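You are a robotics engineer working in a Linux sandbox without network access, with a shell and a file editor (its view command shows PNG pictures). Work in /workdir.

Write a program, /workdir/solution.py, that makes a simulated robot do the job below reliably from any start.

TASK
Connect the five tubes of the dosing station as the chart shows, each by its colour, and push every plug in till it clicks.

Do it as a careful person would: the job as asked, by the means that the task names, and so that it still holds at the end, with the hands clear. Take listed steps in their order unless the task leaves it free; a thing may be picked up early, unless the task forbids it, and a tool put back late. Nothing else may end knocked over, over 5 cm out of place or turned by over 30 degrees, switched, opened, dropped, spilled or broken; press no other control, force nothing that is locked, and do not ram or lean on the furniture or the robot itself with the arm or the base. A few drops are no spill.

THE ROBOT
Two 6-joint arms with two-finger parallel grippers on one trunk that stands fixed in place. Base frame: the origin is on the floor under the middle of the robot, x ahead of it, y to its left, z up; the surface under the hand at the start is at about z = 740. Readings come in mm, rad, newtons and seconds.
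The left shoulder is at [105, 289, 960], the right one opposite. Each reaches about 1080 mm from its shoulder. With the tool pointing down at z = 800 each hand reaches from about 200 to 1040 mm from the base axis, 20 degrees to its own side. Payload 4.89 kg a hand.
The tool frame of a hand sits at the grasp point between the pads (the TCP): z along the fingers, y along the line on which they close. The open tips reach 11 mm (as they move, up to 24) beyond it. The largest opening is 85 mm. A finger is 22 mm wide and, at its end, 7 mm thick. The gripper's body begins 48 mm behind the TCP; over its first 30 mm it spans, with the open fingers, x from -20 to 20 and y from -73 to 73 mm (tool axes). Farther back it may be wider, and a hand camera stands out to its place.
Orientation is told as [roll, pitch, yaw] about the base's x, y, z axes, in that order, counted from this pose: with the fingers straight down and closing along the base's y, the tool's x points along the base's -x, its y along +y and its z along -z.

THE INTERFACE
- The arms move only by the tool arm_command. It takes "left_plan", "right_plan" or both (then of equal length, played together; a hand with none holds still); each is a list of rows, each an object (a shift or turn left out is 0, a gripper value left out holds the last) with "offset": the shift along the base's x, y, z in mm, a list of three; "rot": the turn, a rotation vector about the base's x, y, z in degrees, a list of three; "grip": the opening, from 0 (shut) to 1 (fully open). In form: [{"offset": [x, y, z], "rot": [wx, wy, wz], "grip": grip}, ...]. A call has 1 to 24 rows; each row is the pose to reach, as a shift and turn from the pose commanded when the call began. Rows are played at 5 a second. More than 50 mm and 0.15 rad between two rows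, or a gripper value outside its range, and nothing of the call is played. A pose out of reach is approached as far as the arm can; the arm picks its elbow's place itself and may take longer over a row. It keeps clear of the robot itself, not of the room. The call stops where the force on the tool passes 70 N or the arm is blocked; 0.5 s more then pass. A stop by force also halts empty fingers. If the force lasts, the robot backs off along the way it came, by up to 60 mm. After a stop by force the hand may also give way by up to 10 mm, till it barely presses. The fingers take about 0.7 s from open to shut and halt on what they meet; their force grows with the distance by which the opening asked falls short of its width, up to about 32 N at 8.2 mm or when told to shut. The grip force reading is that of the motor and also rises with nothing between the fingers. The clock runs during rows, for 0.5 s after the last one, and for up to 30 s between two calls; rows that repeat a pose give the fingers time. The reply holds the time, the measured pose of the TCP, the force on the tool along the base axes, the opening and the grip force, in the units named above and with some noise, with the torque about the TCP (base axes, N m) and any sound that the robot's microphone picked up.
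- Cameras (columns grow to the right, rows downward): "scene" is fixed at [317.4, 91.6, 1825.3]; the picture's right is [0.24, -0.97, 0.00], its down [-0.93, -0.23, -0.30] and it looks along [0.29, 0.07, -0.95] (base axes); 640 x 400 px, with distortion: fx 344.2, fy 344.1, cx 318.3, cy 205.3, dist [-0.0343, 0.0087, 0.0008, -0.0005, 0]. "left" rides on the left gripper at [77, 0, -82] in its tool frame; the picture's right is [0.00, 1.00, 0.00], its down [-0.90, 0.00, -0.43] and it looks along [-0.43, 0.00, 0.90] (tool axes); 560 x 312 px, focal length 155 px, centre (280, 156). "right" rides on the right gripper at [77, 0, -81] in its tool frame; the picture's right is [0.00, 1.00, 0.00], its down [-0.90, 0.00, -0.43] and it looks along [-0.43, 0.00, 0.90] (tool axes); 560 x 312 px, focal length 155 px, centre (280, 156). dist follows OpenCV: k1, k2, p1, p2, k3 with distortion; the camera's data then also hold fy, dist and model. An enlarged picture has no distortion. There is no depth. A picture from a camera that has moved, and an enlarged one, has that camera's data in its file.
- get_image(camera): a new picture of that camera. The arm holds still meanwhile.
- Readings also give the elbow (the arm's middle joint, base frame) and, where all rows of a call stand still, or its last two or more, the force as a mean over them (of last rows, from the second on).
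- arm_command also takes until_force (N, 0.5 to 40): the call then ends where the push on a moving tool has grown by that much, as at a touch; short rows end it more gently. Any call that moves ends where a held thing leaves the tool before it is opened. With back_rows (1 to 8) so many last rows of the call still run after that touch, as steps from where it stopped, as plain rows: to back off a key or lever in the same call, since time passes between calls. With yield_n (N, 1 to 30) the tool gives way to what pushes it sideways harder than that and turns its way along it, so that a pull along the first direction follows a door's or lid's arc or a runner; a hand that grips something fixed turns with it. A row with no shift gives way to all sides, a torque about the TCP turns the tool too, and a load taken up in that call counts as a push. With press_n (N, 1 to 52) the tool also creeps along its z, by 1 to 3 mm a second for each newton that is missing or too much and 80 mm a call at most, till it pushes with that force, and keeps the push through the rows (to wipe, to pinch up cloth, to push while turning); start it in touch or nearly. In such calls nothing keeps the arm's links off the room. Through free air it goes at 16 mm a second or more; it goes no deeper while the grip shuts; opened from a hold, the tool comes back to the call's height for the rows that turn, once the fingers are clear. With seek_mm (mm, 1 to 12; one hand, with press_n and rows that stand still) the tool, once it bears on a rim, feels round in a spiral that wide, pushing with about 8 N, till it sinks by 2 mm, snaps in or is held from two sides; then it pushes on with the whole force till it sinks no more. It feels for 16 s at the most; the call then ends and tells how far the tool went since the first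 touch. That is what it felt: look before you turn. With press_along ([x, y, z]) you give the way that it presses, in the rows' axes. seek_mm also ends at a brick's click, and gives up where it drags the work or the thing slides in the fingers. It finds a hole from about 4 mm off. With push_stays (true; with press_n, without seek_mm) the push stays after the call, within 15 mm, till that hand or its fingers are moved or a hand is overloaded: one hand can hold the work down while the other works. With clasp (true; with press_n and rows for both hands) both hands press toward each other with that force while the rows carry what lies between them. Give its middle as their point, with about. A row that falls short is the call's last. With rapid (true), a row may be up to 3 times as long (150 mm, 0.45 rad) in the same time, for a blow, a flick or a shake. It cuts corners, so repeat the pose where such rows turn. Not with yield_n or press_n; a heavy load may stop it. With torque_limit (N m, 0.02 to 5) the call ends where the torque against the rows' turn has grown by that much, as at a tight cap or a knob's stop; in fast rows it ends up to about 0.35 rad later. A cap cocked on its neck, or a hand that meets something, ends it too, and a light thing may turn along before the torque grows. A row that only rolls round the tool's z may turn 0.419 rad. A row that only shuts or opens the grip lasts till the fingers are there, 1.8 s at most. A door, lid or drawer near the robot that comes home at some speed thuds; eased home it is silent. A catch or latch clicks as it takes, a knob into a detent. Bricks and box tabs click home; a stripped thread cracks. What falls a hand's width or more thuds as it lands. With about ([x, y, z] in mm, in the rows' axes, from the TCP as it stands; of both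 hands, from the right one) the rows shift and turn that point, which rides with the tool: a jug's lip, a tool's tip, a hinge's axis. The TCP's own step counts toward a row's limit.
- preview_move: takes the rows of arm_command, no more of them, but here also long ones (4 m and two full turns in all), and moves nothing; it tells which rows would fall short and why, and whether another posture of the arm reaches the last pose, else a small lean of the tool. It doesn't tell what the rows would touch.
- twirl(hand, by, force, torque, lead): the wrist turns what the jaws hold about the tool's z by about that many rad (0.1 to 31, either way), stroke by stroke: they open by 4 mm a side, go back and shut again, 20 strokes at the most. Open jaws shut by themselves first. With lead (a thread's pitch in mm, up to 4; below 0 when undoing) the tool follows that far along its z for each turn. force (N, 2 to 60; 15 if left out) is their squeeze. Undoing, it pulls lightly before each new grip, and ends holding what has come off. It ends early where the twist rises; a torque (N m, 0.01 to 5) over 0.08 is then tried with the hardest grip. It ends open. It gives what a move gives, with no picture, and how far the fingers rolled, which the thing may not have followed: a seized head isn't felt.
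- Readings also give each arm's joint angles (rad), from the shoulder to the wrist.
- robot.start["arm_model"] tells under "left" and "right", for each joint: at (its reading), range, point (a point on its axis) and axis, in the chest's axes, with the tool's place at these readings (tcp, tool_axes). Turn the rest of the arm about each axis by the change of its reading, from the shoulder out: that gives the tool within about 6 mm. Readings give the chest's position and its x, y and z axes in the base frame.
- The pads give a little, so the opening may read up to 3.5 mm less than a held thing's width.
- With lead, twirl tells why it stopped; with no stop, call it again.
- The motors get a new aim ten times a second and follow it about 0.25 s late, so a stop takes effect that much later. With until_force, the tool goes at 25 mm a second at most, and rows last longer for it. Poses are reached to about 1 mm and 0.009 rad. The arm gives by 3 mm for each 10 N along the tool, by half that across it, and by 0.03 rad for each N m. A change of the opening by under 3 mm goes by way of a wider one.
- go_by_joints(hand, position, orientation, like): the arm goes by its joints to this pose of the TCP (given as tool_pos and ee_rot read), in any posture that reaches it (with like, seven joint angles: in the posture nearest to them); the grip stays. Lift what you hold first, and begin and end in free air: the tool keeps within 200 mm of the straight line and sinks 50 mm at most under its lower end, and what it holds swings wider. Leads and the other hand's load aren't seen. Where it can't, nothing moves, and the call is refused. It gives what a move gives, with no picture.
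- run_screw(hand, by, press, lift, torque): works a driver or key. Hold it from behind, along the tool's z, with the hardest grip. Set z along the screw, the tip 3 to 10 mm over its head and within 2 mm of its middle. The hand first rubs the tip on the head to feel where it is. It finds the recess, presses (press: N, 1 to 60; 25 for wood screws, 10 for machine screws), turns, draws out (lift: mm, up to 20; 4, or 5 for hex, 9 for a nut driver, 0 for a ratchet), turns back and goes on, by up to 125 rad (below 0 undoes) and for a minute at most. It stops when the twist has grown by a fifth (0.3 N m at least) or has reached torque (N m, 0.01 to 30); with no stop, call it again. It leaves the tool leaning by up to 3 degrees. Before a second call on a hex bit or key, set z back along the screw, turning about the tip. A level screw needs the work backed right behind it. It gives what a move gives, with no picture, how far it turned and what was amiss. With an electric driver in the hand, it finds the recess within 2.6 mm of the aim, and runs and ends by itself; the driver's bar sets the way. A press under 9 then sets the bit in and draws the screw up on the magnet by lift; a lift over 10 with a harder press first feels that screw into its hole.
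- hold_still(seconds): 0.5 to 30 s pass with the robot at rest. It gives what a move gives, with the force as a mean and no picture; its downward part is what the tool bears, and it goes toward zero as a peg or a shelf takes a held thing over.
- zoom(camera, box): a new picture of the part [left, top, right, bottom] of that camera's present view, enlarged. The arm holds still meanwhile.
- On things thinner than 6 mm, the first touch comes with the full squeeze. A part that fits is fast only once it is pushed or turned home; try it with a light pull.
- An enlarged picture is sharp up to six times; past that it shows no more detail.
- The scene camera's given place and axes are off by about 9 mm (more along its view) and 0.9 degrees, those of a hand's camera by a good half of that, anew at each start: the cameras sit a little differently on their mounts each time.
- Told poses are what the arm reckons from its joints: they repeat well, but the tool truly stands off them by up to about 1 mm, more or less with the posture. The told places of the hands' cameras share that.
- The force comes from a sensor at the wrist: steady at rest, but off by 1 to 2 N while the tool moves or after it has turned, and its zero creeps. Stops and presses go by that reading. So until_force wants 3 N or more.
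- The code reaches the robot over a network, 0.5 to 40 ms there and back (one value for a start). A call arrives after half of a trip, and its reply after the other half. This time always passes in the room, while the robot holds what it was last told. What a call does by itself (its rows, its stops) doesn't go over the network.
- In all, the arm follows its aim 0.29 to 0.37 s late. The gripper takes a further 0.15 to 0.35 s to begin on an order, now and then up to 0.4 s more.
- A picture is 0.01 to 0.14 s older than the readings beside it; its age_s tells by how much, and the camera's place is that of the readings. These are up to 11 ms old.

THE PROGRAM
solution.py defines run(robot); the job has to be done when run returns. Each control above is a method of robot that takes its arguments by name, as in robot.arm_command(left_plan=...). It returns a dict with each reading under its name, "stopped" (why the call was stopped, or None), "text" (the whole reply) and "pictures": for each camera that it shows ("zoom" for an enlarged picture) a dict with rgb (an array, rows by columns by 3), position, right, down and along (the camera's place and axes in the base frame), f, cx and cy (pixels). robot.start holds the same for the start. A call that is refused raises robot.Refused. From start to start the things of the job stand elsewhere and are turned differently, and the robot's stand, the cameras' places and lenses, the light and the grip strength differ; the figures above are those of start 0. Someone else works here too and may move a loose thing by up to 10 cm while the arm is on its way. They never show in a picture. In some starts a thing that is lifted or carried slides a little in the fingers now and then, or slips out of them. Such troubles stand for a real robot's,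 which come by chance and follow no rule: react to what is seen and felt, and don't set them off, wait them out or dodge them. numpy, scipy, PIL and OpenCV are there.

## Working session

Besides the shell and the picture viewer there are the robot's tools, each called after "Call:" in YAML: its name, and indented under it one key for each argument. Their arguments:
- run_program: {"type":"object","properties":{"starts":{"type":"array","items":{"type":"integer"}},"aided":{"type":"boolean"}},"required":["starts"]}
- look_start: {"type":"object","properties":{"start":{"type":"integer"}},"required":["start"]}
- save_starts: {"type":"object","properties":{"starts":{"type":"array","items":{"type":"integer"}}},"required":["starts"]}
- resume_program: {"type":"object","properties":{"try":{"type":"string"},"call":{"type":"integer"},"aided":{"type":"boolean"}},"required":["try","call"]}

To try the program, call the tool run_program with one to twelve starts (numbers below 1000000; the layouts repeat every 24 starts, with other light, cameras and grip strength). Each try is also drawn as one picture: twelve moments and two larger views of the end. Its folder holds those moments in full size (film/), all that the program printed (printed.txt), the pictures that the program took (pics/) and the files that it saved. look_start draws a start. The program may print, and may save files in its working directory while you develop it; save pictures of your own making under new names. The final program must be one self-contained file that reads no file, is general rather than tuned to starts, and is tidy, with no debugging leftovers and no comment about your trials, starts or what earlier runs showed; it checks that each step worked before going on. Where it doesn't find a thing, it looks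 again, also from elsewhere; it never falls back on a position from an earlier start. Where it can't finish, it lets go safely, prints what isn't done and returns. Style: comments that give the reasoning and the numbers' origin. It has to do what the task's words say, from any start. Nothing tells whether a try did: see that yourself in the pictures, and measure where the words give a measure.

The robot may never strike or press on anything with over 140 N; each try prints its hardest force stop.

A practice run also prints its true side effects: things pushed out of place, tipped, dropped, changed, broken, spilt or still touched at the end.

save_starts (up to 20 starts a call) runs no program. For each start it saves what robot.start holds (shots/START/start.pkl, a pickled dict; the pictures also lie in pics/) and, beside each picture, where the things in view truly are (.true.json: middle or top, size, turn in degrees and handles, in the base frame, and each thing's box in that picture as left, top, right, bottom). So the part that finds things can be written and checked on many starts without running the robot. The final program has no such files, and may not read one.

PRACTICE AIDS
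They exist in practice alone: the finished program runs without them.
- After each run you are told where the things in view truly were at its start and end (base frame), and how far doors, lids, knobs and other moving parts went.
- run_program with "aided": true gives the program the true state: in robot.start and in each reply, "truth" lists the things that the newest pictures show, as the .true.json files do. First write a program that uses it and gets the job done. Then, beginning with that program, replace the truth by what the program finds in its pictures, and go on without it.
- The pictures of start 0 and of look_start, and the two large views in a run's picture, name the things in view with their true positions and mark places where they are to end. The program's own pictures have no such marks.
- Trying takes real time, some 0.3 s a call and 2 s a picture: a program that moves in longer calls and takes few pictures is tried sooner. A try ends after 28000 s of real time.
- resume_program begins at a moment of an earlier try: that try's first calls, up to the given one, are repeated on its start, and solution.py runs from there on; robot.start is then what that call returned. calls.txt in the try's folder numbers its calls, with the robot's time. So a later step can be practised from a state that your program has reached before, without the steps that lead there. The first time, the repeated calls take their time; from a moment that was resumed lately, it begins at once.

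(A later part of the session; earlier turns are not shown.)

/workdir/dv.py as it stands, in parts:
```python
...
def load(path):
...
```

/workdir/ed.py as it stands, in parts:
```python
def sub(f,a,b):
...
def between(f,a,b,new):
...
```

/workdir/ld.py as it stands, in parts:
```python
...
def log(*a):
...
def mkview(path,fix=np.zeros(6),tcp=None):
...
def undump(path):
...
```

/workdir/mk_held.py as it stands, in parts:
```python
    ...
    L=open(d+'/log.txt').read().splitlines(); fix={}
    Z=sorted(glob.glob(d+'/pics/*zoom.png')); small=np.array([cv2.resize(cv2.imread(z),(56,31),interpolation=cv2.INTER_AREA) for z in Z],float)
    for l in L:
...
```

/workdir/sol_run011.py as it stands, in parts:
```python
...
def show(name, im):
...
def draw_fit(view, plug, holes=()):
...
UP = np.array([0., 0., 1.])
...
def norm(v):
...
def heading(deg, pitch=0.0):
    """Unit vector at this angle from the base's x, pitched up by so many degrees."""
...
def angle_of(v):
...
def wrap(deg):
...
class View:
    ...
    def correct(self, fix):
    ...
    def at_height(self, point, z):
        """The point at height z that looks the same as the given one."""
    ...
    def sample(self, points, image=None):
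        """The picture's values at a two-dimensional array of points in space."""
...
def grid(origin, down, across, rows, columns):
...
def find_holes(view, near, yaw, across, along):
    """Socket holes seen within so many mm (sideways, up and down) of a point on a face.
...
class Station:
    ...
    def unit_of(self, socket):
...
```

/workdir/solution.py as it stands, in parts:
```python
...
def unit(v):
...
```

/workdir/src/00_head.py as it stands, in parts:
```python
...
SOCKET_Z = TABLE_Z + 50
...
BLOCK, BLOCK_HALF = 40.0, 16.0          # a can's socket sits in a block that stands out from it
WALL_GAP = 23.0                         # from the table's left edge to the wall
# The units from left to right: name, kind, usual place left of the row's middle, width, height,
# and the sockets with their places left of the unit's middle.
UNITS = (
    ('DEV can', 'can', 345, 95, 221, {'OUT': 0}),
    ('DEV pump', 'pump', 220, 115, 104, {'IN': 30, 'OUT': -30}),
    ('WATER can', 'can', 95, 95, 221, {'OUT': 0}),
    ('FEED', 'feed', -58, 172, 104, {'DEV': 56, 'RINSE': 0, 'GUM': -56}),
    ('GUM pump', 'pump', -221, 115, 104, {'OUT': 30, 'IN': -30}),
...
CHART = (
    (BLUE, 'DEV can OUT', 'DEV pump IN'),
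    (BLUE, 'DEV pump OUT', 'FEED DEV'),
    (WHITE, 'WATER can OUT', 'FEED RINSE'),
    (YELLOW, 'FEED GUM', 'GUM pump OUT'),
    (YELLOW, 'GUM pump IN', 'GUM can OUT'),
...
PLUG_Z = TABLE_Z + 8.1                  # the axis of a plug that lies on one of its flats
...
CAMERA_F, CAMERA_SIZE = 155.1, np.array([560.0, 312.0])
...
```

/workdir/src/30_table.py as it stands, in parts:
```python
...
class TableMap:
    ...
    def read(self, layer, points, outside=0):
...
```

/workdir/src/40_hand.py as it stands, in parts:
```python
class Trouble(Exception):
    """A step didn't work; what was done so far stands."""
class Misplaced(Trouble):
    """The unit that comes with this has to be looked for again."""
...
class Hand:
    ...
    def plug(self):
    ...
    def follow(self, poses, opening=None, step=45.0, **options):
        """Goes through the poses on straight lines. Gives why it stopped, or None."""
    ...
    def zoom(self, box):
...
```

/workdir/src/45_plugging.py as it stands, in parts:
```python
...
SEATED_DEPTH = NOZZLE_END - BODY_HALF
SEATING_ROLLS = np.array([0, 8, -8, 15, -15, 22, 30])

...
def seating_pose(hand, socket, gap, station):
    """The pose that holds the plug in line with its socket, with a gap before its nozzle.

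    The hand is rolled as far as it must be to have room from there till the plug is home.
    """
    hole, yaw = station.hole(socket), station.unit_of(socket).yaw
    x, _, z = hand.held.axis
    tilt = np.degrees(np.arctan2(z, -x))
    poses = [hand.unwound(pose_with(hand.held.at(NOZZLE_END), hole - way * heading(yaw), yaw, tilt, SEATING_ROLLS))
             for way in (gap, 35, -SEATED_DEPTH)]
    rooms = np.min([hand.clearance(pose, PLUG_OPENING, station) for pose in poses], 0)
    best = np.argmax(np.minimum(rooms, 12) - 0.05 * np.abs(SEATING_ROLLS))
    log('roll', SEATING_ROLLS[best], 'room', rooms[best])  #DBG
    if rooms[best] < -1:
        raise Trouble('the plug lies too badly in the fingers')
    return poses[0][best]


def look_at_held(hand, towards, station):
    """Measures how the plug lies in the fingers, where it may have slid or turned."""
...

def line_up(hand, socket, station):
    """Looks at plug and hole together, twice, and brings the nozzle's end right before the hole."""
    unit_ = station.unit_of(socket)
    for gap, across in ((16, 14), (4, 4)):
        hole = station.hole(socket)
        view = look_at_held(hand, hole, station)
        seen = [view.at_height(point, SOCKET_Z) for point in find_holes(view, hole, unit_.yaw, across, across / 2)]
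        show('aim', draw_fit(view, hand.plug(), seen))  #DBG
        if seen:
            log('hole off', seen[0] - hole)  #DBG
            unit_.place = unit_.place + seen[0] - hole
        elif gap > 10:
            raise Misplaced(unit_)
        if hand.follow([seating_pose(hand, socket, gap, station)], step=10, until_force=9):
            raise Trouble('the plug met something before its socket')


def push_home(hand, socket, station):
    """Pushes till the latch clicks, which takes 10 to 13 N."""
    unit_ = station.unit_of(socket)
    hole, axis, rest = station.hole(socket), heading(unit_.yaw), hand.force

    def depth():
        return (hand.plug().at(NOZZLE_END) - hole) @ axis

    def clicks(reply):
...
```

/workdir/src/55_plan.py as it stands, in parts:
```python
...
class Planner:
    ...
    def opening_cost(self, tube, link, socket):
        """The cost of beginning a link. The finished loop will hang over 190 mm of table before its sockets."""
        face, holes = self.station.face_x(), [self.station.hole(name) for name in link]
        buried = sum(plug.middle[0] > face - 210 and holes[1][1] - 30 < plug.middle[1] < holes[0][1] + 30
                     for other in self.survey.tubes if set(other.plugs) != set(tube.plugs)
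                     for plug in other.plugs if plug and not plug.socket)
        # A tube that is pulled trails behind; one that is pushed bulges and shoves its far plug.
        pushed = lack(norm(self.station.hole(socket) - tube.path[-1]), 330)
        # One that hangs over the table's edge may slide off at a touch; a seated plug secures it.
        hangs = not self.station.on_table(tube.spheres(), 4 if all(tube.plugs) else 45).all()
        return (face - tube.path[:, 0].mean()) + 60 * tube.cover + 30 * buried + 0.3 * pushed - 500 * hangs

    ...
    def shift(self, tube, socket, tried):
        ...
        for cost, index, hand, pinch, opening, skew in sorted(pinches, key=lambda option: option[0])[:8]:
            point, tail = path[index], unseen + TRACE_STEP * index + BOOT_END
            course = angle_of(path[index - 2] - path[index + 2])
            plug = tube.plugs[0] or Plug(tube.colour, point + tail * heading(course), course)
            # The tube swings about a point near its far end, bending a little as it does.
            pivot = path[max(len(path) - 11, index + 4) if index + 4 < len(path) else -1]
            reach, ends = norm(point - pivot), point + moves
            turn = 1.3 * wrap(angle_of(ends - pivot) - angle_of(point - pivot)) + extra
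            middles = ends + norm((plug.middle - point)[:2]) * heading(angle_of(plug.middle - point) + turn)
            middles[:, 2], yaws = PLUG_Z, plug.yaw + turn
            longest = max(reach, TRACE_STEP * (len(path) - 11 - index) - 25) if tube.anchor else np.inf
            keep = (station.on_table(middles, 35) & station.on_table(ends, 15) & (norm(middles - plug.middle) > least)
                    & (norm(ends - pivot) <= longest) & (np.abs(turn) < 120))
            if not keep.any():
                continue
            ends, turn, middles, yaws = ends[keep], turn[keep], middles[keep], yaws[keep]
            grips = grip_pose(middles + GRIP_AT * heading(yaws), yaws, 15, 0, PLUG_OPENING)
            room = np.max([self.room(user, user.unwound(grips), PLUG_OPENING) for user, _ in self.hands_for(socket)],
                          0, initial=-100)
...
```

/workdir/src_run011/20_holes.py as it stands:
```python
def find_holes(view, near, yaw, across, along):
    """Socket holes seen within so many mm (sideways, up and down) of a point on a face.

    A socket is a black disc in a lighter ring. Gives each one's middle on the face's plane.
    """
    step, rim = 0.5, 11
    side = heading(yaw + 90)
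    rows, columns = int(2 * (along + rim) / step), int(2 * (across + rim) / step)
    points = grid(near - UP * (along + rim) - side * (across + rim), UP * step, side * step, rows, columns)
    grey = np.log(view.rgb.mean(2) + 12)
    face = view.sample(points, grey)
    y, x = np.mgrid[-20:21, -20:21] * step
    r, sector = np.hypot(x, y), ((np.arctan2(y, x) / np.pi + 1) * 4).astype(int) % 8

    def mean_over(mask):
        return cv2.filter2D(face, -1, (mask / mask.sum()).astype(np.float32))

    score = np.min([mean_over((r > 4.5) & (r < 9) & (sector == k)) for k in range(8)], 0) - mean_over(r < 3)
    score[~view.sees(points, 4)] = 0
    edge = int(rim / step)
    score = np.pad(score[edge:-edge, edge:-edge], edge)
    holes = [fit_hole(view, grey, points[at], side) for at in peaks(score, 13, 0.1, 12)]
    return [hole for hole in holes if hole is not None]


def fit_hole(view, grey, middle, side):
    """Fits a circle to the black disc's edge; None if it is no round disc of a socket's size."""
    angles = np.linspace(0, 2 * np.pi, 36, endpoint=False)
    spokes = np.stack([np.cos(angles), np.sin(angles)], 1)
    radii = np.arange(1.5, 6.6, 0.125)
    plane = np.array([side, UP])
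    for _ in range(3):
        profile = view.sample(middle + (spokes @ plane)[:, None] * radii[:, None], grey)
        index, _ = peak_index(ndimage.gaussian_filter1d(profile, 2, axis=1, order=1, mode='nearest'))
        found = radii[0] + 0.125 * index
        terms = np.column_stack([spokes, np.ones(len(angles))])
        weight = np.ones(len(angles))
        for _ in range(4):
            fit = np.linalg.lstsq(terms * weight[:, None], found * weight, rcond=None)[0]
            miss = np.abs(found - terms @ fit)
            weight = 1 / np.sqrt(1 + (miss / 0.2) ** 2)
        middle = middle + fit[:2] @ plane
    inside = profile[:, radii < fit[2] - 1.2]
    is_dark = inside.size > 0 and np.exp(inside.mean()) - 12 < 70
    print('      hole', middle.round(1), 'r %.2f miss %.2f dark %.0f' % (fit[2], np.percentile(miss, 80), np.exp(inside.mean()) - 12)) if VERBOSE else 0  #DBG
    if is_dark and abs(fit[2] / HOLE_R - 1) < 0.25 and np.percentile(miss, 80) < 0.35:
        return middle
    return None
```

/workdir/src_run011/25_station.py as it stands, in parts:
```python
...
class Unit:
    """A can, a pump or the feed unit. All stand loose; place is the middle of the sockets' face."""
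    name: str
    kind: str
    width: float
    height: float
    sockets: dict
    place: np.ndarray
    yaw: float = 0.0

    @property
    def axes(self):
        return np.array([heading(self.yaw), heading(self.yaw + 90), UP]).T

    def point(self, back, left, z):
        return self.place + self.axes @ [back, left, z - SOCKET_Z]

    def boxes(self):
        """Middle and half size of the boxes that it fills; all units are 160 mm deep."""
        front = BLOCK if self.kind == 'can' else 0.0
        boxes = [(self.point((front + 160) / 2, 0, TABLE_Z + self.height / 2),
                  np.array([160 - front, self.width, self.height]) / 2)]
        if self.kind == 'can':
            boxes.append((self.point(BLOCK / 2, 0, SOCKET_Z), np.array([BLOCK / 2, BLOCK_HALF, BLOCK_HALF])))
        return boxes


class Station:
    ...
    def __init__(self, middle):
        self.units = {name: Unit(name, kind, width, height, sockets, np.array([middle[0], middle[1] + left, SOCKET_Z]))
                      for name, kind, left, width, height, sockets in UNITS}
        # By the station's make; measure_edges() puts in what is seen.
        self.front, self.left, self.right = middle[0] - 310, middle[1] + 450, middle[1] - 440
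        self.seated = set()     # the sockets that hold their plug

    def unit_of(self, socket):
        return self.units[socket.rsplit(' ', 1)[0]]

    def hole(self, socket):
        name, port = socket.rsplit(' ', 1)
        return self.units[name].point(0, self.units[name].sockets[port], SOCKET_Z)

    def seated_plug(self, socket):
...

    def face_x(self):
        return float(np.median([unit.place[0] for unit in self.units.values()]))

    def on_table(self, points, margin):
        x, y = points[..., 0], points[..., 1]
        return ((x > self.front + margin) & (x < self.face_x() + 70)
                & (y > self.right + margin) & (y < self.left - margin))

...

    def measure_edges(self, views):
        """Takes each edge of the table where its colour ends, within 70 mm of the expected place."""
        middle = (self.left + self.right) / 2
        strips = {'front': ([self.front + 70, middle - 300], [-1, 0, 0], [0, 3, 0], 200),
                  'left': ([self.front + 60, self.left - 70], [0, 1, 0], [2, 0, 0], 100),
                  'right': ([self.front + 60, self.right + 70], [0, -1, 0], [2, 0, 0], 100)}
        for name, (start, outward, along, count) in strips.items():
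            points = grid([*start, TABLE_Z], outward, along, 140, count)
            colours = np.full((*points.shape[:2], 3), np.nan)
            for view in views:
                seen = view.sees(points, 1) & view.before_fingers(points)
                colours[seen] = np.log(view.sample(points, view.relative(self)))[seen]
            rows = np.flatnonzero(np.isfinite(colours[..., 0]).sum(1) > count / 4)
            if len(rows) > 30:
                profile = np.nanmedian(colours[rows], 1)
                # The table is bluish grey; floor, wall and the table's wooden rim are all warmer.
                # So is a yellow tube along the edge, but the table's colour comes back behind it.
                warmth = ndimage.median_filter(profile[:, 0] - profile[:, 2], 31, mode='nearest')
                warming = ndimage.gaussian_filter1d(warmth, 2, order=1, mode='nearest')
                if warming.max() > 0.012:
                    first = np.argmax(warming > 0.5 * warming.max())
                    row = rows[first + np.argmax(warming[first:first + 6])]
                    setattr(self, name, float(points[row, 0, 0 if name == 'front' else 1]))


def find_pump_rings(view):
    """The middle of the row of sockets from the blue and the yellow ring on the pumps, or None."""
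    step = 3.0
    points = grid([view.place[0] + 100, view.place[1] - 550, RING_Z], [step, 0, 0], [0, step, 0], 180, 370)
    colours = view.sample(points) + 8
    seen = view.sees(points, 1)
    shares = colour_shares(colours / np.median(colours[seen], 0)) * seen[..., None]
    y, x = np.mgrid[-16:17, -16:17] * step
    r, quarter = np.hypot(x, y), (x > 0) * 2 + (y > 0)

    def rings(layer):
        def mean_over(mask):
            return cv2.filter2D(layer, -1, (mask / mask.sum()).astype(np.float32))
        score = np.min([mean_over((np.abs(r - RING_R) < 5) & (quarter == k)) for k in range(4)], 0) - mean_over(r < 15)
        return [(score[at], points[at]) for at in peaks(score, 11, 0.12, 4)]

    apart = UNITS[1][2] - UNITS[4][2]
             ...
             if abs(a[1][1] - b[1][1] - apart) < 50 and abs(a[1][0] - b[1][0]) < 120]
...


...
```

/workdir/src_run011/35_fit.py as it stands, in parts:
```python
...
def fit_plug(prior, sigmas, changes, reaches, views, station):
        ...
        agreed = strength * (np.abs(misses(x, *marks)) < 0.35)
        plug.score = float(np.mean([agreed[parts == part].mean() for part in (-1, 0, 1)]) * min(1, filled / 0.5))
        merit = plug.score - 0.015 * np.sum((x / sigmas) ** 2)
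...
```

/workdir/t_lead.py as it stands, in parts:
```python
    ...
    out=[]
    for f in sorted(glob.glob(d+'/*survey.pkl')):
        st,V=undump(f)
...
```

```bash
cd /workdir; cat ld.py dv.py | head -80; python an.py 012; grep -n "TROUBLE misplaced" -B12 runs/012_start100/log.txt | cut -c1-200 | head -60
```

```text
import glob,sys
VERBOSE=False
def log(*a):
    if VERBOSE: print(*a)
def show(*a): pass
for _f in sorted(glob.glob('/workdir/src/*.py'))+['/workdir/dbg.py']:
    exec(compile(open(_f).read(),_f,'exec'))
def mkview(path,fix=np.zeros(6),tcp=None):
    import dv
    p=dv.load(path); A=np.array([p['right'],p['down'],p['along']]).T
    if tcp is None: tcp=p['position']-A@CAMERA_AXES.T@CAMERA_PLACE
    return View(p,tcp,fix)
def dump(*a): pass
def undump(path):
    import pickle
    def rec(o):
        if isinstance(o,list): return [rec(x) for x in o]
        if isinstance(o,dict):
            d={k:rec(v) for k,v in o.items()}
            if '_cls' in d:
                c=globals()[d.pop('_cls')]; x=c.__new__(c); x.__dict__.update(d)
                if c is View: x.rgb=x.rgb.astype(np.float32)
                return x
            return d
        return o
    return rec(pickle.load(open(path,'rb')))
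np.set_printoptions(suppress=True,precision=2,linewidth=170)
import json,cv2,numpy as np,glob,os,pickle
from mont import mont
def load(path):
    d=json.load(open(path[:-4]+'.json'))
    for k in ['position','right','down','along']: d[k]=np.array(d[k],float)
    d['rgb']=cv2.imread(path)[:,:,::-1].copy()
    return d
def proj(c,P):
    q=(np.asarray(P,float)-c['position'])@np.array([c['right'],c['down'],c['along']]).T
    return np.stack([c['cx']+c['f']*q[...,0]/q[...,2],c['cy']+c['f']*q[...,1]/q[...,2]],-1)
def ray(c,uv):
    d=c['right']*(uv[0]-c['cx'])/c['f']+c['down']*(uv[1]-c['cy'])/c['f']+c['along']
    return d/np.linalg.norm(d)
def tri(obs):
    A=np.zeros((3,3));b=np.zeros(3)
    for c,uv in obs:
        d=ray(c,uv);M=np.eye(3)-np.outer(d,d);A+=M;b+=M@c['position']
    return np.linalg.solve(A,b)
def projd(c,P):
    q=(np.asarray(P,float)-c['position'])@np.array([c['right'],c['down'],c['along']]).T
    x=q[...,0]/q[...,2];y=q[...,1]/q[...,2]
    if 'dist' in c:
        k1,k2,p1,p2,k3=c['dist'];r2=x*x+y*y;g=1+k1*r2+k2*r2*r2+k3*r2**3
        x,y=x*g+2*p1*x*y+p2*(r2+2*x*x),y*g+p1*(r2+2*y*y)+2*p2*x*y
    return np.stack([c['cx']+c['f']*x,c['cy']+c.get('fy',c['f'])*y],-1)
def rect(c,o,u,v,w,h):
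    P=np.array(o,float)+np.arange(w)[None,:,None]*np.array(u,float)+np.arange(h)[:,None,None]*np.array(v,float)
    uv=projd(c,P).astype(np.float32)
    return cv2.remap(c['rgb'],uv[...,0],uv[...,1],cv2.INTER_CUBIC)
OFF={0:(-50,50),1:(0,0),2:(0,0),3:(0,0),4:(50,100),5:(0,0),6:(0,0),7:(0,0),8:(0,0),9:(0,0),10:(0,0),11:(0,0),12:(0,0),13:(-100,0),14:(0,0),15:(50,50),16:(0,0),17:(-50,50),18:(-50,100),19:(0,0),20:(0,0),21:(-50,50),22:(-50,50),23:(0,0)}
012_start97 l:GpO l:FG r:GcO r:GpI l:FD l:DpO l:DcO l:DpI l:WcO l:FR
012_start99 <shift 68> l:DcO (seek 245) <shift 104> l:DpI r:GcO (seek 553) <shift 245> r:GpI (seek 739) r:GpO r:FG l:DpO l:FD (seek 1106) l:WcO (seek 1195) l:FR
012_start100 l:GpO [!194 misplaced] l:DcO <shift 99> l:DpI <shift 99> l:FD <shift 67> l:DpO l:WcO (seek 887) l:FR r:GcO [!1063 the right hand was stopped on its ] [!1063 the right hand was stopped on its ] [!1064 the right hand was stopped on its ] [!1065 the right hand was stopped on its ] [!1067 the right hand was stopped on its ] [!1067 the right hand was stopped on its ] [!1068 the right hand was stopped on its ] [!1069 the right hand was stopped on its ] [!1069 the right hand was stopped on its ] [!1070 the right hand was stopped on its ] [!1071 the right hand was stopped on its ] [!1072 the right hand was stopped on its ] [!1072 the right hand was stopped on its ] [!1073 the right hand was stopped on its ] [!1074 the right hand was stopped on its ] [!1075 the right hand was stopped on its ] [!1075 the right hand was stopped on its ] [!1076 the right hand was stopped on its ] [!1077 the right hand was stopped on its ] [!1077 the right hand was stopped on its ] [!1078 the right hand was stopped on its ] [!1079 the right hand was stopped on its ] [!1080 the right hand was stopped on its ] [!1081 the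 right hand was stopped on its ] [!1081 the right hand was stopped on its ] [!1082 the right hand was stopped on its ] [!1083 the right hand was stopped on its ] [!1084 the right hand was stopped on its ] [!1084 the right hand was stopped on its ] [!1085 the right hand was stopped on its ] [!1086 the right hand was stopped on its ] [!1086 the right hand was stopped on its ] [!1087 the right hand was stopped on its ] [!1088 the right hand was stopped on its ]
012_start102 l:DpI l:FD l:DpO l:GpO <shift 34> l:FG r:GcO <shift 58> r:GpI l:WcO l:FR
012_start103 r:GcO <shift 104> <shift 206> <shift 68> r:GpI l:DpO l:FD l:DcO l:DpI (seek 886) l:WcO l:FR <shift 65> l:GpO (seek 1215) <shift 99> l:FG
012_start104 r:GcO <shift 174> <shift 203> <shift 129> <shift 142> <shift 171> r:GpI l:DpO l:FD l:DcO l:DpI l:FR l:WcO l:GpO l:FG
012_start105 r:GcO r:GpI l:DcO <shift 76> l:DpI l:FD <shift 105> l:DpO l:GpO l:FG l:WcO l:FR
012_start107 l:DcO <shift 94> l:DpI r:GcO <shift 111> r:GpI l:FD <shift 268> <shift 247> <shift 274> <shift 101> l:DpO l:GpO l:FG l:FR l:WcO
012_start110 l:GpO (seek 183) l:FG (seek 267) l:DcO (seek 386) l:DpI l:FD (seek 618) l:DpO (seek 727) r:GcO r:GpI l:WcO (seek 1017) l:FR (seek 1107)
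012_start111 l:DcO l:DpI l:FD l:DpO <shift 45> l:GpO <shift 71> l:FG l:WcO l:FR (seek 1004) r:GcO (seek 1099) [!1107 the right hand was stopped on its ] [!1107 the right hand was stopped on its ] r:GpI [!1191 the right hand was stopped on its ] [!1192 the right hand was stopped on its ]
012_start112 l:FG l:GpO l:DpI (seek 422) <shift 359> l:DcO l:WcO (seek 711) r:GcO r:GpI <shift 101> <shift 188> l:FR l:FD <shift 68> l:DpO (seek 1345)
012_start113 l:FD <shift 164> <shift 159> l:DpO l:FR l:WcO l:DcO l:DpI l:GpO <shift 140> l:FG r:GcO r:GpI
far 117 [0.55 0.69 0.77 0.91 0.98 1.  ]
near 117 [0.68 0.71 0.77 0.91 0.98 1.  ]
held1 117 [0.54 0.59 0.67 0.76 0.82 0.85]
held2 116 [0.45 0.58 0.66 0.76 0.83 0.86]
hole1 116 [0.03 0.09 0.18 0.45 0.98 2.29]
hole2 114 [0.05 0.08 0.12 0.33 0.61 1.22]
room 349 [ 5.43  6.1   6.86  7.87  8.64 11.  ]
50-  139    picture d004_lying
51-  140     left 1 rows {} t 84.0 [692.  -54.3 787.7 -83.7   9.8   0.2] F [ 2.   2.7 -2.9] w 25.6  
52-  141     left 6 rows {'until_force': 8} t 85.9 [692.7 -58.4 766.6 -83.2   9.9   0.2] F [ 0.  -0.1 -0.1] w 25.2  
53-  143     left 2 rows {} t 87.5 [692.8 -58.3 766.6 -83.2   9.7  -0.3] F [-0.2 -0.3 -0.4] w 18.9  
54-  143 roll 0 room 7.847680273862437
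55-  164     left 15 rows {'until_force': 9} t 97.2 [718.5  39.8 807.9  -0.2   9.8   0.5] F [-2.8 -2.5  3.4] w 18.9  
56-  166 held Plug(colour=2, middle=array([-3.78,  0.11, 18.28]), yaw=np.float64(-179.91344544818097), pitch=np.float64(10.170485295015862), roll=np.float64(-179.03218918473982), score=0.7295960995299
57-  166    picture d005_aim
58-  187     left 15 rows {'until_force': 9} t 106.8 [692.3 -58.2 786.1 -83.2   9.8  -0.5] F [ 2.8  2.6 -3.2] w 18.9  
59-  190     left 4 rows {'until_force': 6} t 108.3 [692.3 -58.2 768.1 -83.2   9.8  -0.5] F [ 0.  -0.4 -0.2] w 18.9  
60-  193     left 2 rows {} t 110.1 [692.4 -58.2 768.1 -83.2   9.8  -0.5] F [ 0.3 -0.5  0.2] w 25.2  
61-  194     left 2 rows {} t 111.2 [691.3 -46.3 836.4 -83.1   9.8  -0.4] F [ 0.2  0.2 -0.3] w 25.2  
62:  194 TROUBLE misplaced
```

```bash
cd /workdir; ls runs/012_start100/pics | head -80 | tr '\n' ' '; grep -h calibrated runs/012_start100/log.txt; sed -n 1,80p runs/012_start100/calls.txt | cut -c1-110 | tail -32
```

```text
000_left.json 000_left.png 000_right.json 000_right.png 000_scene.json 000_scene.png 004_zoom.json 004_zoom.png 006_zoom.json 006_zoom.png 007_zoom.json 007_zoom.png 008_zoom.json 008_zoom.png 009_zoom.json 009_zoom.png 015_zoom.json 015_zoom.png 017_zoom.json 017_zoom.png 019_zoom.json 019_zoom.png 022_zoom.json 022_zoom.png 024_zoom.json 024_zoom.png 027_zoom.json 027_zoom.png 029_zoom.json 029_zoom.png 031_zoom.json 031_zoom.png 034_zoom.json 034_zoom.png 039_zoom.json 039_zoom.png 041_zoom.json 041_zoom.png 044_zoom.json 044_zoom.png 046_zoom.json 046_zoom.png 049_zoom.json 049_zoom.png 051_zoom.json 051_zoom.png 054_zoom.json 054_zoom.png 056_zoom.json 056_zoom.png 058_zoom.json 058_zoom.png 061_zoom.json 061_zoom.png 063_zoom.json 063_zoom.png 064_zoom.json 064_zoom.png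 065_zoom.json 065_zoom.png 066_zoom.json 066_zoom.png 068_zoom.json 068_zoom.png 069_zoom.json 069_zoom.png 070_zoom.json 070_zoom.png 071_zoom.json 071_zoom.png 074_zoom.json 074_zoom.png 076_zoom.json 076_zoom.png 083_zoom.json 083_zoom.png 091_zoom.json 091_zoom.png 093_zoom.json 093_zoom.png    51 calibrated right 6 [ 0.28  0.17 -0.31] [  0.19  -0.44  -6.49 789.08 172.71 790.27  -0.05] miss 0.17 1.62
   95 calibrated left 6 [ 0.52 -0.16 -0.24] [  1.24  -5.8    5.01 789.44 171.77 790.13  -0.02] miss 0.09 1.45
49 66.1 s arm_command
50 66.1 s zoom
51 69.2 s arm_command
52 69.2 s zoom
53 69.2 s zoom
54 69.3 s zoom
55 69.3 s zoom
56 70.3 s arm_command
57 70.3 s zoom
58 70.4 s zoom
59 70.4 s zoom
60 70.5 s zoom
61 81.7 s arm_command
62 81.7 s zoom
63 83.0 s arm_command
64 83.0 s zoom
65 84.0 s arm_command
66 85.9 s arm_command
67 87.5 s arm_command
68 97.2 s arm_command
69 97.3 s zoom
70 106.8 s arm_command
71 108.3 s arm_command
72 110.1 s arm_command
73 111.2 s arm_command
74 115.2 s arm_command
75 115.3 s zoom
76 117.8 s arm_command
77 117.8 s zoom
78 117.8 s zoom
79 117.9 s zoom
80 117.9 s zoom
```

```bash
cd /workdir; cat > t_h2.py <<'E'
exec(open('ld.py').read())
VERBOSE=True
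fix=np.array([*np.radians([0.52,-0.16,-0.24]),1.24,-5.8,5.01])
v=mkview('runs/012_start100/pics/083_zoom.png',fix)
hole=np.array([789.9,39.7,790.])
print(find_holes(v,hole,0,14,7))
P=grid(hole+[0,20,20],[0,0,-0.1],[0,-0.1,0],400,400)
im=v.sample(P).astype(np.uint8)
print(im[200,::20])
out=np.hstack([im[:,:,::-1]]+[np.repeat(x[...,None],3,2) for x in (im.min(2),im.max(2))])
a=cv2.resize(v.rgb.astype(np.uint8)[:,:,::-1],(1200,int(1200*v.rgb.shape[0]/v.rgb.shape[1])))
cv2.imwrite('v/a.png',np.vstack([out,a]))
E
python t_h2.py
```

```text
      hole [789.9  39.1 791.4] r 5.11 miss 0.89 dark 52
[]
[[ 57  55  51]
 [ 55  53  51]
 [ 55  52  49]
 [ 78  72  64]
 [ 65  55  37]
 [ 90  78  59]
 [118 111  99]
 [102  91  74]
 [ 95  85  69]
 [ 71  54  21]
 [ 70  56  26]
 [ 59  48  27]
 [ 48  41  28]
 [ 57  58  55]
 [127 126 120]
 [126 126 122]
 [ 53  57  59]
 [ 56  58  58]
 [ 37  35  31]
 [ 52  47  44]]
```

View /workdir/v/a.png

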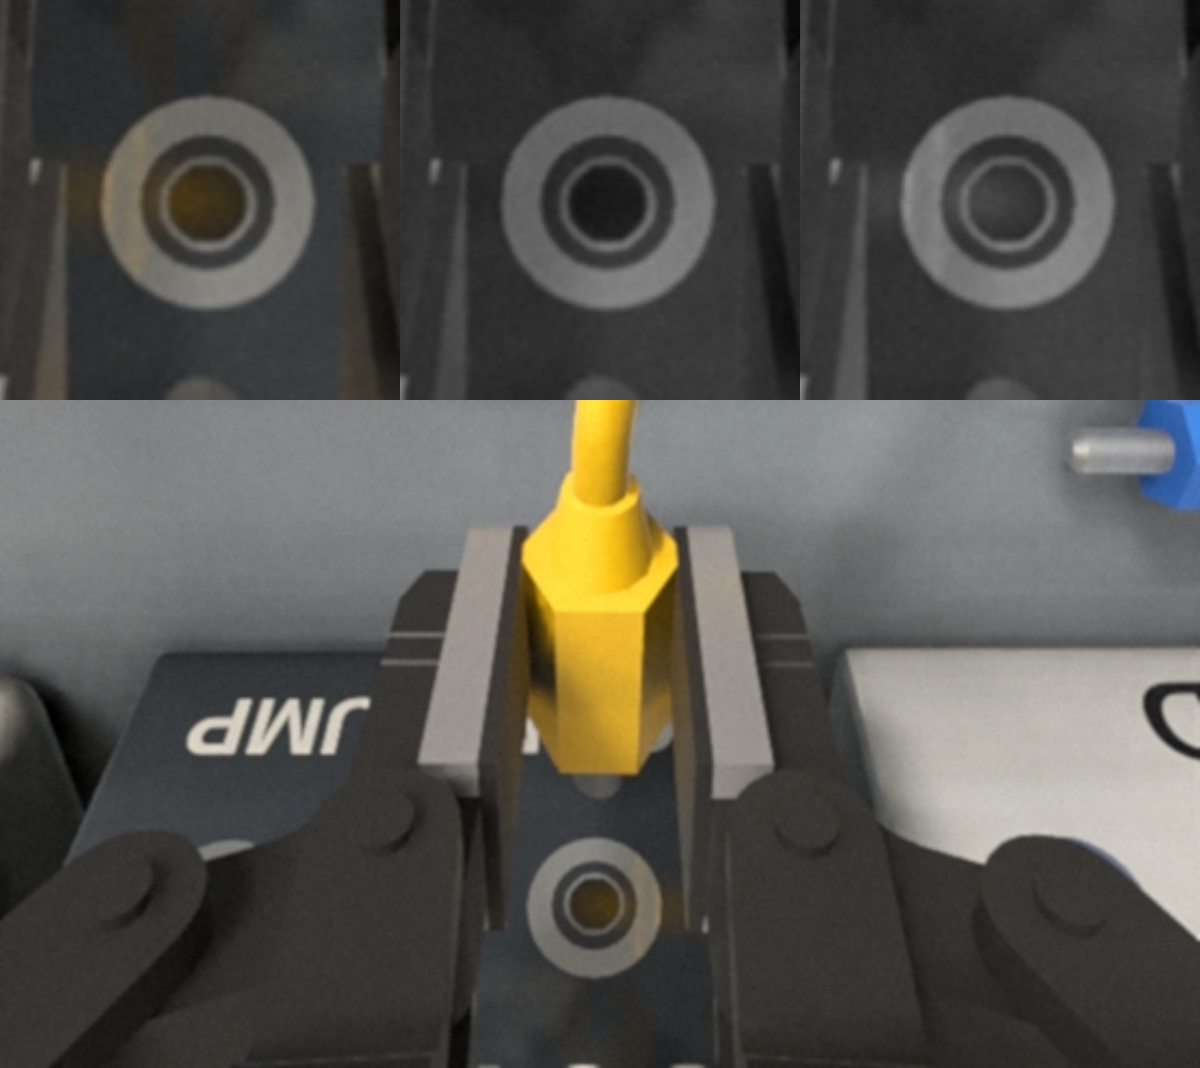

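```bash
cd /workdir; cat > t_h3.py <<'E'
exec(open('ld.py').read())
import re,json,multiprocessing as mp
src=open('src/20_holes.py').read()
ns={}
for k in('mean','min'):
    ns[k]=dict(globals()); exec(src.replace('view.rgb.mean(2)','view.rgb.%s(2)'%k),ns[k])
def one(d):
    L=open(d+'/log.txt').read()
    fx={m[1]:np.array([*np.radians(np.array(m[2].split(),float)),*np.array(m[3].split(),float)[:3]]) for m in re.finditer(r'calibrated (\w+) \d \[(.*?)\] \[(.*?)\]',L)}
    st=undump(sorted(glob.glob(d+'/*survey.pkl'))[-1])[0]
    socks=[s for l in CHART for s in l[1:]]
    out=[]
    for f in sorted(glob.glob(d+'/pics/*zoom.png')):
        j=json.load(open(f[:-4]+'.json'))
        p=np.array(j['position'])
        if p[2]>1000: continue
        cam='left' if 'left' in json.dumps(j) else 'right'
        v=mkview(f,fx[cam])
        if abs(v.f/CAMERA_F/(v.rgb.shape[1]/560)-3)>0.1 or v.tcp[2]>830: continue
        s=min(socks,key=lambda s:norm(st.hole(s)-v.tcp))
        r=[ns[k]['find_holes'](v,st.hole(s),st.unit_of(s).yaw,14,7) for k in ns]
        out.append((f,s,r))
    return out
with mp.Pool(4) as p: R=sum(p.map(one,sorted(glob.glob('runs/012_start*'))),[])
print(len(R),[sum(len(r[2][k])>0 for r in R) for k in (0,1)],[sum(len(r[2][k])>1 for r in R) for k in (0,1)])
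D=np.array([r[2][1][0]-r[2][0][0] for r in R if r[2][0] and r[2][1]]); print(D.mean(0),D.std(0),np.abs(D).max(0))
for r in R:
    if not(r[2][0] and r[2][1]): print(r)
E
nproc; python t_h3.py
```

```text
2
233 [219, 215] [0, 0]
[-0. -0. -0.] [0.   0.   0.01] [0.   0.01 0.04]
('runs/012_start100/pics/083_zoom.png', 'GUM pump OUT', [[], []])
('runs/012_start100/pics/107_zoom.png', 'DEV can OUT', [[], []])
('runs/012_start100/pics/109_zoom.png', 'DEV can OUT', [[], []])
('runs/012_start100/pics/148_zoom.png', 'DEV pump IN', [[], []])
('runs/012_start100/pics/150_zoom.png', 'DEV pump IN', [[], []])
('runs/012_start100/pics/187_zoom.png', 'FEED DEV', [[], []])
('runs/012_start100/pics/190_zoom.png', 'FEED DEV', [[], []])
('runs/012_start100/pics/227_zoom.png', 'DEV pump OUT', [[], []])
('runs/012_start100/pics/229_zoom.png', 'DEV pump OUT', [[], []])
('runs/012_start100/pics/251_zoom.png', 'WATER can OUT', [[], []])
('runs/012_start100/pics/253_zoom.png', 'WATER can OUT', [[], []])
('runs/012_start100/pics/274_zoom.png', 'FEED RINSE', [[], []])
('runs/012_start100/pics/276_zoom.png', 'FEED RINSE', [[], []])
('runs/012_start105/pics/176_zoom.png', 'DEV pump IN', [[array([733.85, 384.89, 780.05])], []])
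('runs/012_start105/pics/202_zoom.png', 'FEED DEV', [[array([740.61, 129.97, 779.8 ])], []])
('runs/012_start105/pics/262_zoom.png', 'GUM pump OUT', [[array([731.83, -56.22, 780.16])], []])
('runs/012_start113/pics/242_zoom.png', 'DEV pump IN', [[array([689.51, 429.48, 795.4 ])], []])
('runs/012_start113/pics/303_zoom.png', 'FEED GUM', [[], []])
```

```bash
cd /workdir; cat runs/012_start100/pics/083_zoom.json; echo; cat runs/012_start100/pics/081_zoom.json | head -5; grep -h calibrated runs/012_start105/log.txt; head -c 600 runs/012_start100/calls.txt
```

```text
{"position": [627.7, 39.8, 875.3], "right": [0.0035, 1.0, 0.0095], "down": [0.8164, -0.0083, 0.5774], "along": [0.5774, 0.0057, -0.8164], "f": 465.1, "cx": 284.0, "cy": -30.9, "age_s": 0.046}
   50 calibrated right 6 [0.57 0.33 0.5 ] [  4.6    2.41   3.61 739.42  71.78 789.46  -0.09] miss 0.23 1.15
   87 calibrated left 6 [ 0.09 -0.32  0.2 ] [  3.25   5.54  -6.95 739.76  72.1  789.75  -0.1 ] miss 0.24 1.74
1 3.3 s arm_command
2 5.5 s arm_command
3 5.5 s zoom
4 8.0 s arm_command
5 8.0 s zoom
6 8.0 s zoom
7 8.1 s zoom
8 8.1 s zoom
9 11.2 s arm_command
10 12.2 s arm_command
11 16.6 s arm_command
12 16.6 s zoom
13 17.9 s arm_command
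14 18.0 s zoom
15 20.7 s arm_command
16 20.7 s zoom
17 23.4 s arm_command
18 23.4 s zoom
19 26.1 s arm_command
20 26.2 s zoom
21 29.4 s arm_command
22 29.5 s zoom
23 32.0 s arm_command
24 32.0 s zoom
25 34.0 s arm_command
26 34.0 s zoom
27 35.7 s arm_command
28 35.7 s zoom
29 39.2 s arm_command
30 41.2 s arm_command
31 44.1 s arm_command
32 44.1 s zoom
33 45.4 s arm_commcat: runs/012_start100/pics/081_zoom.json: No such file or directory
```

```bash
cd /workdir; python - <<'E'
s=open('t_h3.py').read()
s=s.replace("""        cam='left' if 'left' in json.dumps(j) else 'right'
        v=mkview(f,fx[cam])
""","""        v=mkview(f)
""").replace("""        r=[ns""","""        v.correct(fx[re.findall(r'SEAT (\\w+) '+s,L)[-1]])
        r=[ns""")
open('t_h3.py','w').write(s)
E
python t_h3.py
```

```text
233 [232, 232] [0, 0]
[-0. -0. -0.] [0.   0.   0.01] [0.   0.01 0.05]
('runs/012_start113/pics/303_zoom.png', 'FEED GUM', [[], []])
```

```bash
cd /workdir; cat > t_h2.py <<'E'
exec(open('ld.py').read())
import re
VERBOSE=True
d='runs/012_start113'
L=open(d+'/log.txt').read()
fx={m[1]:np.array([*np.radians(np.array(m[2].split(),float)),*np.array(m[3].split(),float)[:3]]) for m in re.finditer(r'calibrated (\w+) \d \[(.*?)\] \[(.*?)\]',L)}
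st=undump(sorted(glob.glob(d+'/*survey.pkl'))[-1])[0]
v=mkview(d+'/pics/303_zoom.png',fx['left'])
hole=st.hole('FEED GUM')
print(find_holes(v,hole,0,14,7))
P=grid(hole+[0,20,20],[0,0,-0.1],[0,-0.1,0],400,400)
im=v.sample(P).astype(np.uint8)
out=np.hstack([im[:,:,::-1]]+[np.repeat(x[...,None],3,2) for x in (im.min(2),im.max(2))])
a=cv2.resize(v.rgb.astype(np.uint8)[:,:,::-1],(1200,int(1200*v.rgb.shape[0]/v.rgb.shape[1])))
cv2.imwrite('v/a.png',cv2.resize(np.vstack([out,a]),None,fx=0.7,fy=0.7))
E
python t_h2.py
```

```text
      hole [690.7  62.2 791.3] r 3.39 miss 0.63 dark 33
[]
```

View /workdir/v/a.png

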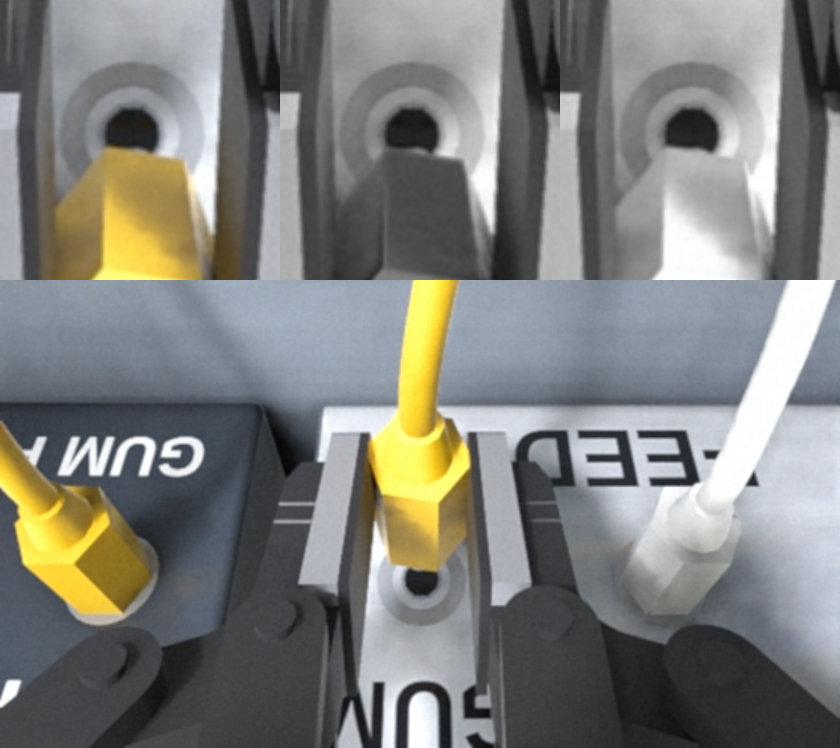

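```bash
cd /workdir; cat > an3.py <<'E'
import sys,re,glob,numpy as np
np.set_printoptions(suppress=True,precision=1,linewidth=200)
allr=[];within=[]
for d in sorted(sum([glob.glob('runs/%s_start*'%r) for r in sys.argv[1:]],[]),key=lambda d:int(d.split('start')[1])):
    R={'left':[],'right':[]}
    for l in open(d+'/log.txt'):
        if ' SEAT ' in l: h=l.split()[2]; seek=False
        if 'seek_mm' in l: seek=True
        if 'residual' in l: R[h].append([*np.array(re.search(r'\[(.*?)\]',l)[1].split(),float),seek])
    for h,r in R.items():
        if r:
            r=np.array(r); allr+=list(r); within+=list((r-r.mean(0))*np.sqrt(len(r)/max(len(r)-1,1))) if len(r)>1 else []
            if len(r)>4: print(d[5:],h[0],' '.join('%.1f/%.1f%s'%(x[1],x[2],'S' if x[3] else '') for x in r))
allr=np.array(allr); np.set_printoptions(precision=2); print(allr.mean(0),allr.std(0),np.std(within,0)); print('seek',allr[allr[:,3]>0].mean(0))
E
python an3.py 012
```

```text
012_start97 l -0.0/0.8 -0.1/0.6 -0.1/0.2 -0.1/0.8 -0.1/0.3 0.0/0.5 -0.2/0.5 -0.1/0.7
012_start99 l 0.1/0.8S -0.0/0.6 0.1/0.2 -0.2/0.7S 0.0/1.1S -0.0/0.9
012_start100 l -0.2/0.9 -0.1/0.5 0.1/0.9 -0.1/0.7 0.0/1.3S -0.1/0.9
012_start102 l 0.1/0.7 -0.1/0.5 0.0/0.2 0.1/0.4 0.1/0.4 0.3/0.8 -0.2/0.5
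012_start103 l 0.3/0.4 -0.0/0.3 0.6/0.7 0.1/0.6S -0.0/0.5 -0.4/0.7 0.2/1.1S 0.1/0.4
012_start104 l -0.1/0.9 -0.4/0.9 -0.0/0.8 -0.7/0.7 0.1/0.8 -0.3/0.8 0.0/1.0 -0.2/0.3
012_start105 l 0.2/0.2 0.0/0.3 -0.0/0.1 -0.4/0.3 -0.2/0.7 -0.1/0.2 -0.0/0.7 -0.1/0.7
012_start107 l -0.2/1.1 0.0/0.5 -0.2/0.5 -0.4/0.7 -0.2/1.0 -0.2/0.8 -0.3/1.2 -0.0/0.8
012_start110 l -0.1/1.4S 0.1/0.9S 0.1/1.4S 0.1/0.8 -0.3/1.1S -0.0/1.3S 2.7/1.0S -0.0/1.1S
012_start111 l 0.4/0.3 0.3/0.4 0.2/0.3 -0.3/-0.2 0.0/0.8 -0.1/0.1 -0.2/0.8 0.3/0.9S
012_start112 l -0.0/0.4 -0.0/-0.1 -0.2/1.0S 1.0/-0.3 -0.3/0.8S 0.1/0.4 -0.1/0.7 -0.4/0.7S
012_start113 l -0.4/0.3 0.0/0.8 0.3/1.1 -0.1/0.7 -0.1/1.1 0.1/0.5 -0.3/1.2 0.4/0.2
[ 3.03 -0.03  0.63  0.17] [0.5  0.36 0.35 0.38] [0.36 0.35 0.28 0.31]
seek [3.03 0.06 0.97 1.  ]
```

```bash
cd /workdir; cp -r src src_run012; cp solution.py sol_run012.py; python - <<'E'
from ed import *
# 1 table edges from the units
between('25_station.py','    def measure_edges(self, views):','def find_pump_rings','\n')
sub('25_station.py','''        # By the station's make; measure_edges() puts in what is seen.
        self.front, self.left, self.right = middle[0] - 310, middle[1] + 450, middle[1] - 440
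        self.seated = set()     # the sockets that hold their plug
''','''        self.seated = set()     # the sockets that hold their plug
        self.locate_table()

    def locate_table(self):
        """The row stands across the table, before a rail that lets no unit stand farther back."""
        self.face = max(part.place[0] for part in self.units.values())
        middle = np.median([self.units[name].place[1] - left for name, _, left, *_ in UNITS])
        self.front, self.left, self.right = self.face - TABLE_FRONT, middle + TABLE_LEFT, middle - TABLE_RIGHT
''')
sub('25_station.py','''    def face_x(self):
        return float(np.median([unit.place[0] for unit in self.units.values()]))

''','')
sub('00_head.py','''WALL_GAP = 23.0                         # from the table's left edge to the wall
''','''TABLE_FRONT, TABLE_LEFT, TABLE_RIGHT = 310.0, 449.0, 441.0  # its edges, from the middle of the row of sockets
WALL_GAP = 23.0                         # from the table's left edge to the wall
''')
import glob,re
for f in glob.glob('src/*.py'):
    s=open(f).read(); t=s.replace('.face_x()','.face')
    if t!=s: open(f,'w').write(t)
# 3 holes
sub('20_holes.py',"    grey = np.log(view.rgb.mean(2) + 12)\n","    # The hole may mirror a coloured plug, but stays black in the colour that the plug lacks.\n    grey = np.log(view.rgb.min(2) + 12)\n")
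sub('20_holes.py',"np.arange(1.5, 6.6, 0.125)","np.arange(1.5, 6.0, 0.125)")
sub('20_holes.py',"""    print('      hole', middle.round(1), 'r %.2f miss %.2f dark %.0f' % (fit[2], np.percentile(miss, 80), np.exp(inside.mean()) - 12)) if VERBOSE else 0  #DBG
""","")
# 6
sub('35_fit.py',"for part in (-1, 0, 1)]) * min","for part in set(parts)]) * min")
E
grep -n "face\b" src/*.py | cut -c1-170; sed -i 's/view.rgb.mean(2)/view.rgb.min(2)/' t_h3.py; python t_h3.py
```

```text
src/00_head.py:24:RING_BACK = 92.0                        # how far the ring's middle lies behind the pump's face
src/10_geom.py:115:        table = station.on_table(points, 5) & (points[..., 0] < station.face) & self.before_fingers(points)
src/20_holes.py:2:    """Socket holes seen within so many mm (sideways, up and down) of a point on a face.
src/20_holes.py:4:    A socket is a black disc in a lighter ring. Gives each one's middle on the face's plane.
src/20_holes.py:12:    face = view.sample(points, grey)
src/20_holes.py:17:        return cv2.filter2D(face, -1, (mask / mask.sum()).astype(np.float32))
src/25_station.py:3:    """A can, a pump or the feed unit. All stand loose; place is the middle of the sockets' face."""
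src/25_station.py:40:        self.face = max(part.place[0] for part in self.units.values())
src/25_station.py:42:        self.front, self.left, self.right = self.face - TABLE_FRONT, middle + TABLE_LEFT, middle - TABLE_RIGHT
src/25_station.py:62:        return ((x > self.front + margin) & (x < self.face + 70)
src/30_table.py:75:        rows, columns = int(station.face - station.front + 80), int(station.left - station.right + 20)
src/45_plugging.py:1:GRIP_AT = -4.0          # so far behind the body's middle, the fingers end 7 mm before the unit's face
src/50_setup.py:26:    """Pictures of a point on the sockets' face from one side after the other, as a tube may hide it."""
src/55_plan.py:41:        face, holes = self.station.face, [self.station.hole(name) for name in link]
src/55_plan.py:42:        buried = sum(plug.middle[0] > face - 210 and holes[1][1] - 30 < plug.middle[1] < holes[0][1] + 30
src/55_plan.py:49:        return (face - tube.path[:, 0].mean()) + 60 * tube.cover + 30 * buried + 0.3 * pushed - 500 * hangs
src/60_job.py:38:        eye = np.add([station.face - 220, (station.left + station.right) / 2, TABLE_Z + 450], aside)
233 [232, 232] [0, 0]
[-0. -0. -0.] [0.   0.   0.01] [0.   0.01 0.05]
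('runs/012_start113/pics/303_zoom.png', 'FEED GUM', [[], []])
```

```bash
cd /workdir; python - <<'E'
from ed import *
# 4 long tails lag
sub('55_plan.py','''            middles = ends + norm((plug.middle - point)[:2]) * heading(angle_of(plug.middle - point) + turn)
            middles[:, 2], yaws = PLUG_Z, plug.yaw + turn
''','''            # A tail of over 80 mm sags till its plug drags, and then points back to where that lay.
            swung, most = angle_of(plug.middle - point) + turn, 0.6 * max(tail - 80, 0)
            lag = np.clip(wrap(angle_of(plug.middle - ends) - swung), -most, most)
            middles = ends + norm((plug.middle - point)[:2]) * heading(swung + lag)
            middles[:, 2], yaws = PLUG_Z, plug.yaw + turn + lag
''')
# 5
sub('55_plan.py',"tube.path[-1]), 330)","tube.path[-1]), 295)")
sub('55_plan.py',"30 * buried + 0.3 * pushed","30 * buried + 1.2 * pushed")
# 7
sub('45_plugging.py',"SEATING_ROLLS = ","AIM_ABOVE = 0.6         # seen from above and behind, a held plug seems so much higher than it is\nSEATING_ROLLS = ")
sub('45_plugging.py',"    hole, yaw = station.hole(socket), station.unit_of(socket).yaw\n    x, _, z","    hole, yaw = station.hole(socket) + AIM_ABOVE * UP, station.unit_of(socket).yaw\n    x, _, z")
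between('45_plugging.py','def line_up','def push_home','''def line_up(hand, socket, station):
    """Looks at plug and hole together, twice, and brings the nozzle's end right before the hole."""
    part = station.unit_of(socket)
    for gap, across in ((16, 14), (4, 4)):
        hole = station.hole(socket)
        view = look_at_held(hand, hole, station)
        seen = [view.at_height(point, SOCKET_Z) for point in find_holes(view, hole, part.yaw, across, across / 2)]
        show('aim', draw_fit(view, hand.plug(), seen))  #DBG
        if seen:
            log('hole off', seen[0] - hole)  #DBG
            part.place = part.place + seen[0] - hole
        elif gap > 10 and not part.is_rechecked:
            # Only from close by may the plug itself hide the hole.
            raise Misplaced(part)
        if hand.follow([seating_pose(hand, socket, gap, station)], step=10, until_force=9):
            raise Trouble('the plug met something before its socket')


''')
s=open('src/45_plugging.py').read().replace('unit_ =','part =').replace('unit_.','part.'); open('src/45_plugging.py','w').write(s)
sub('45_plugging.py',"    hole, axis, rest = station.hole(socket), heading(part.yaw), hand.force\n","    hole, axis, rest = station.hole(socket) + AIM_ABOVE * UP, heading(part.yaw), hand.force\n")
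sub('25_station.py',"    yaw: float = 0.0\n","    yaw: float = 0.0\n    is_rechecked: bool = False      # it was looked for again since the last plug was tried\n")
E
grep -n "unit_\b" src/*.py
```

```text
src/60_job.py:94:                    unit_ = misplaced.pop()
src/60_job.py:95:                    scan_unit(self.nearer_hand(unit_.place), unit_, self.station)
```

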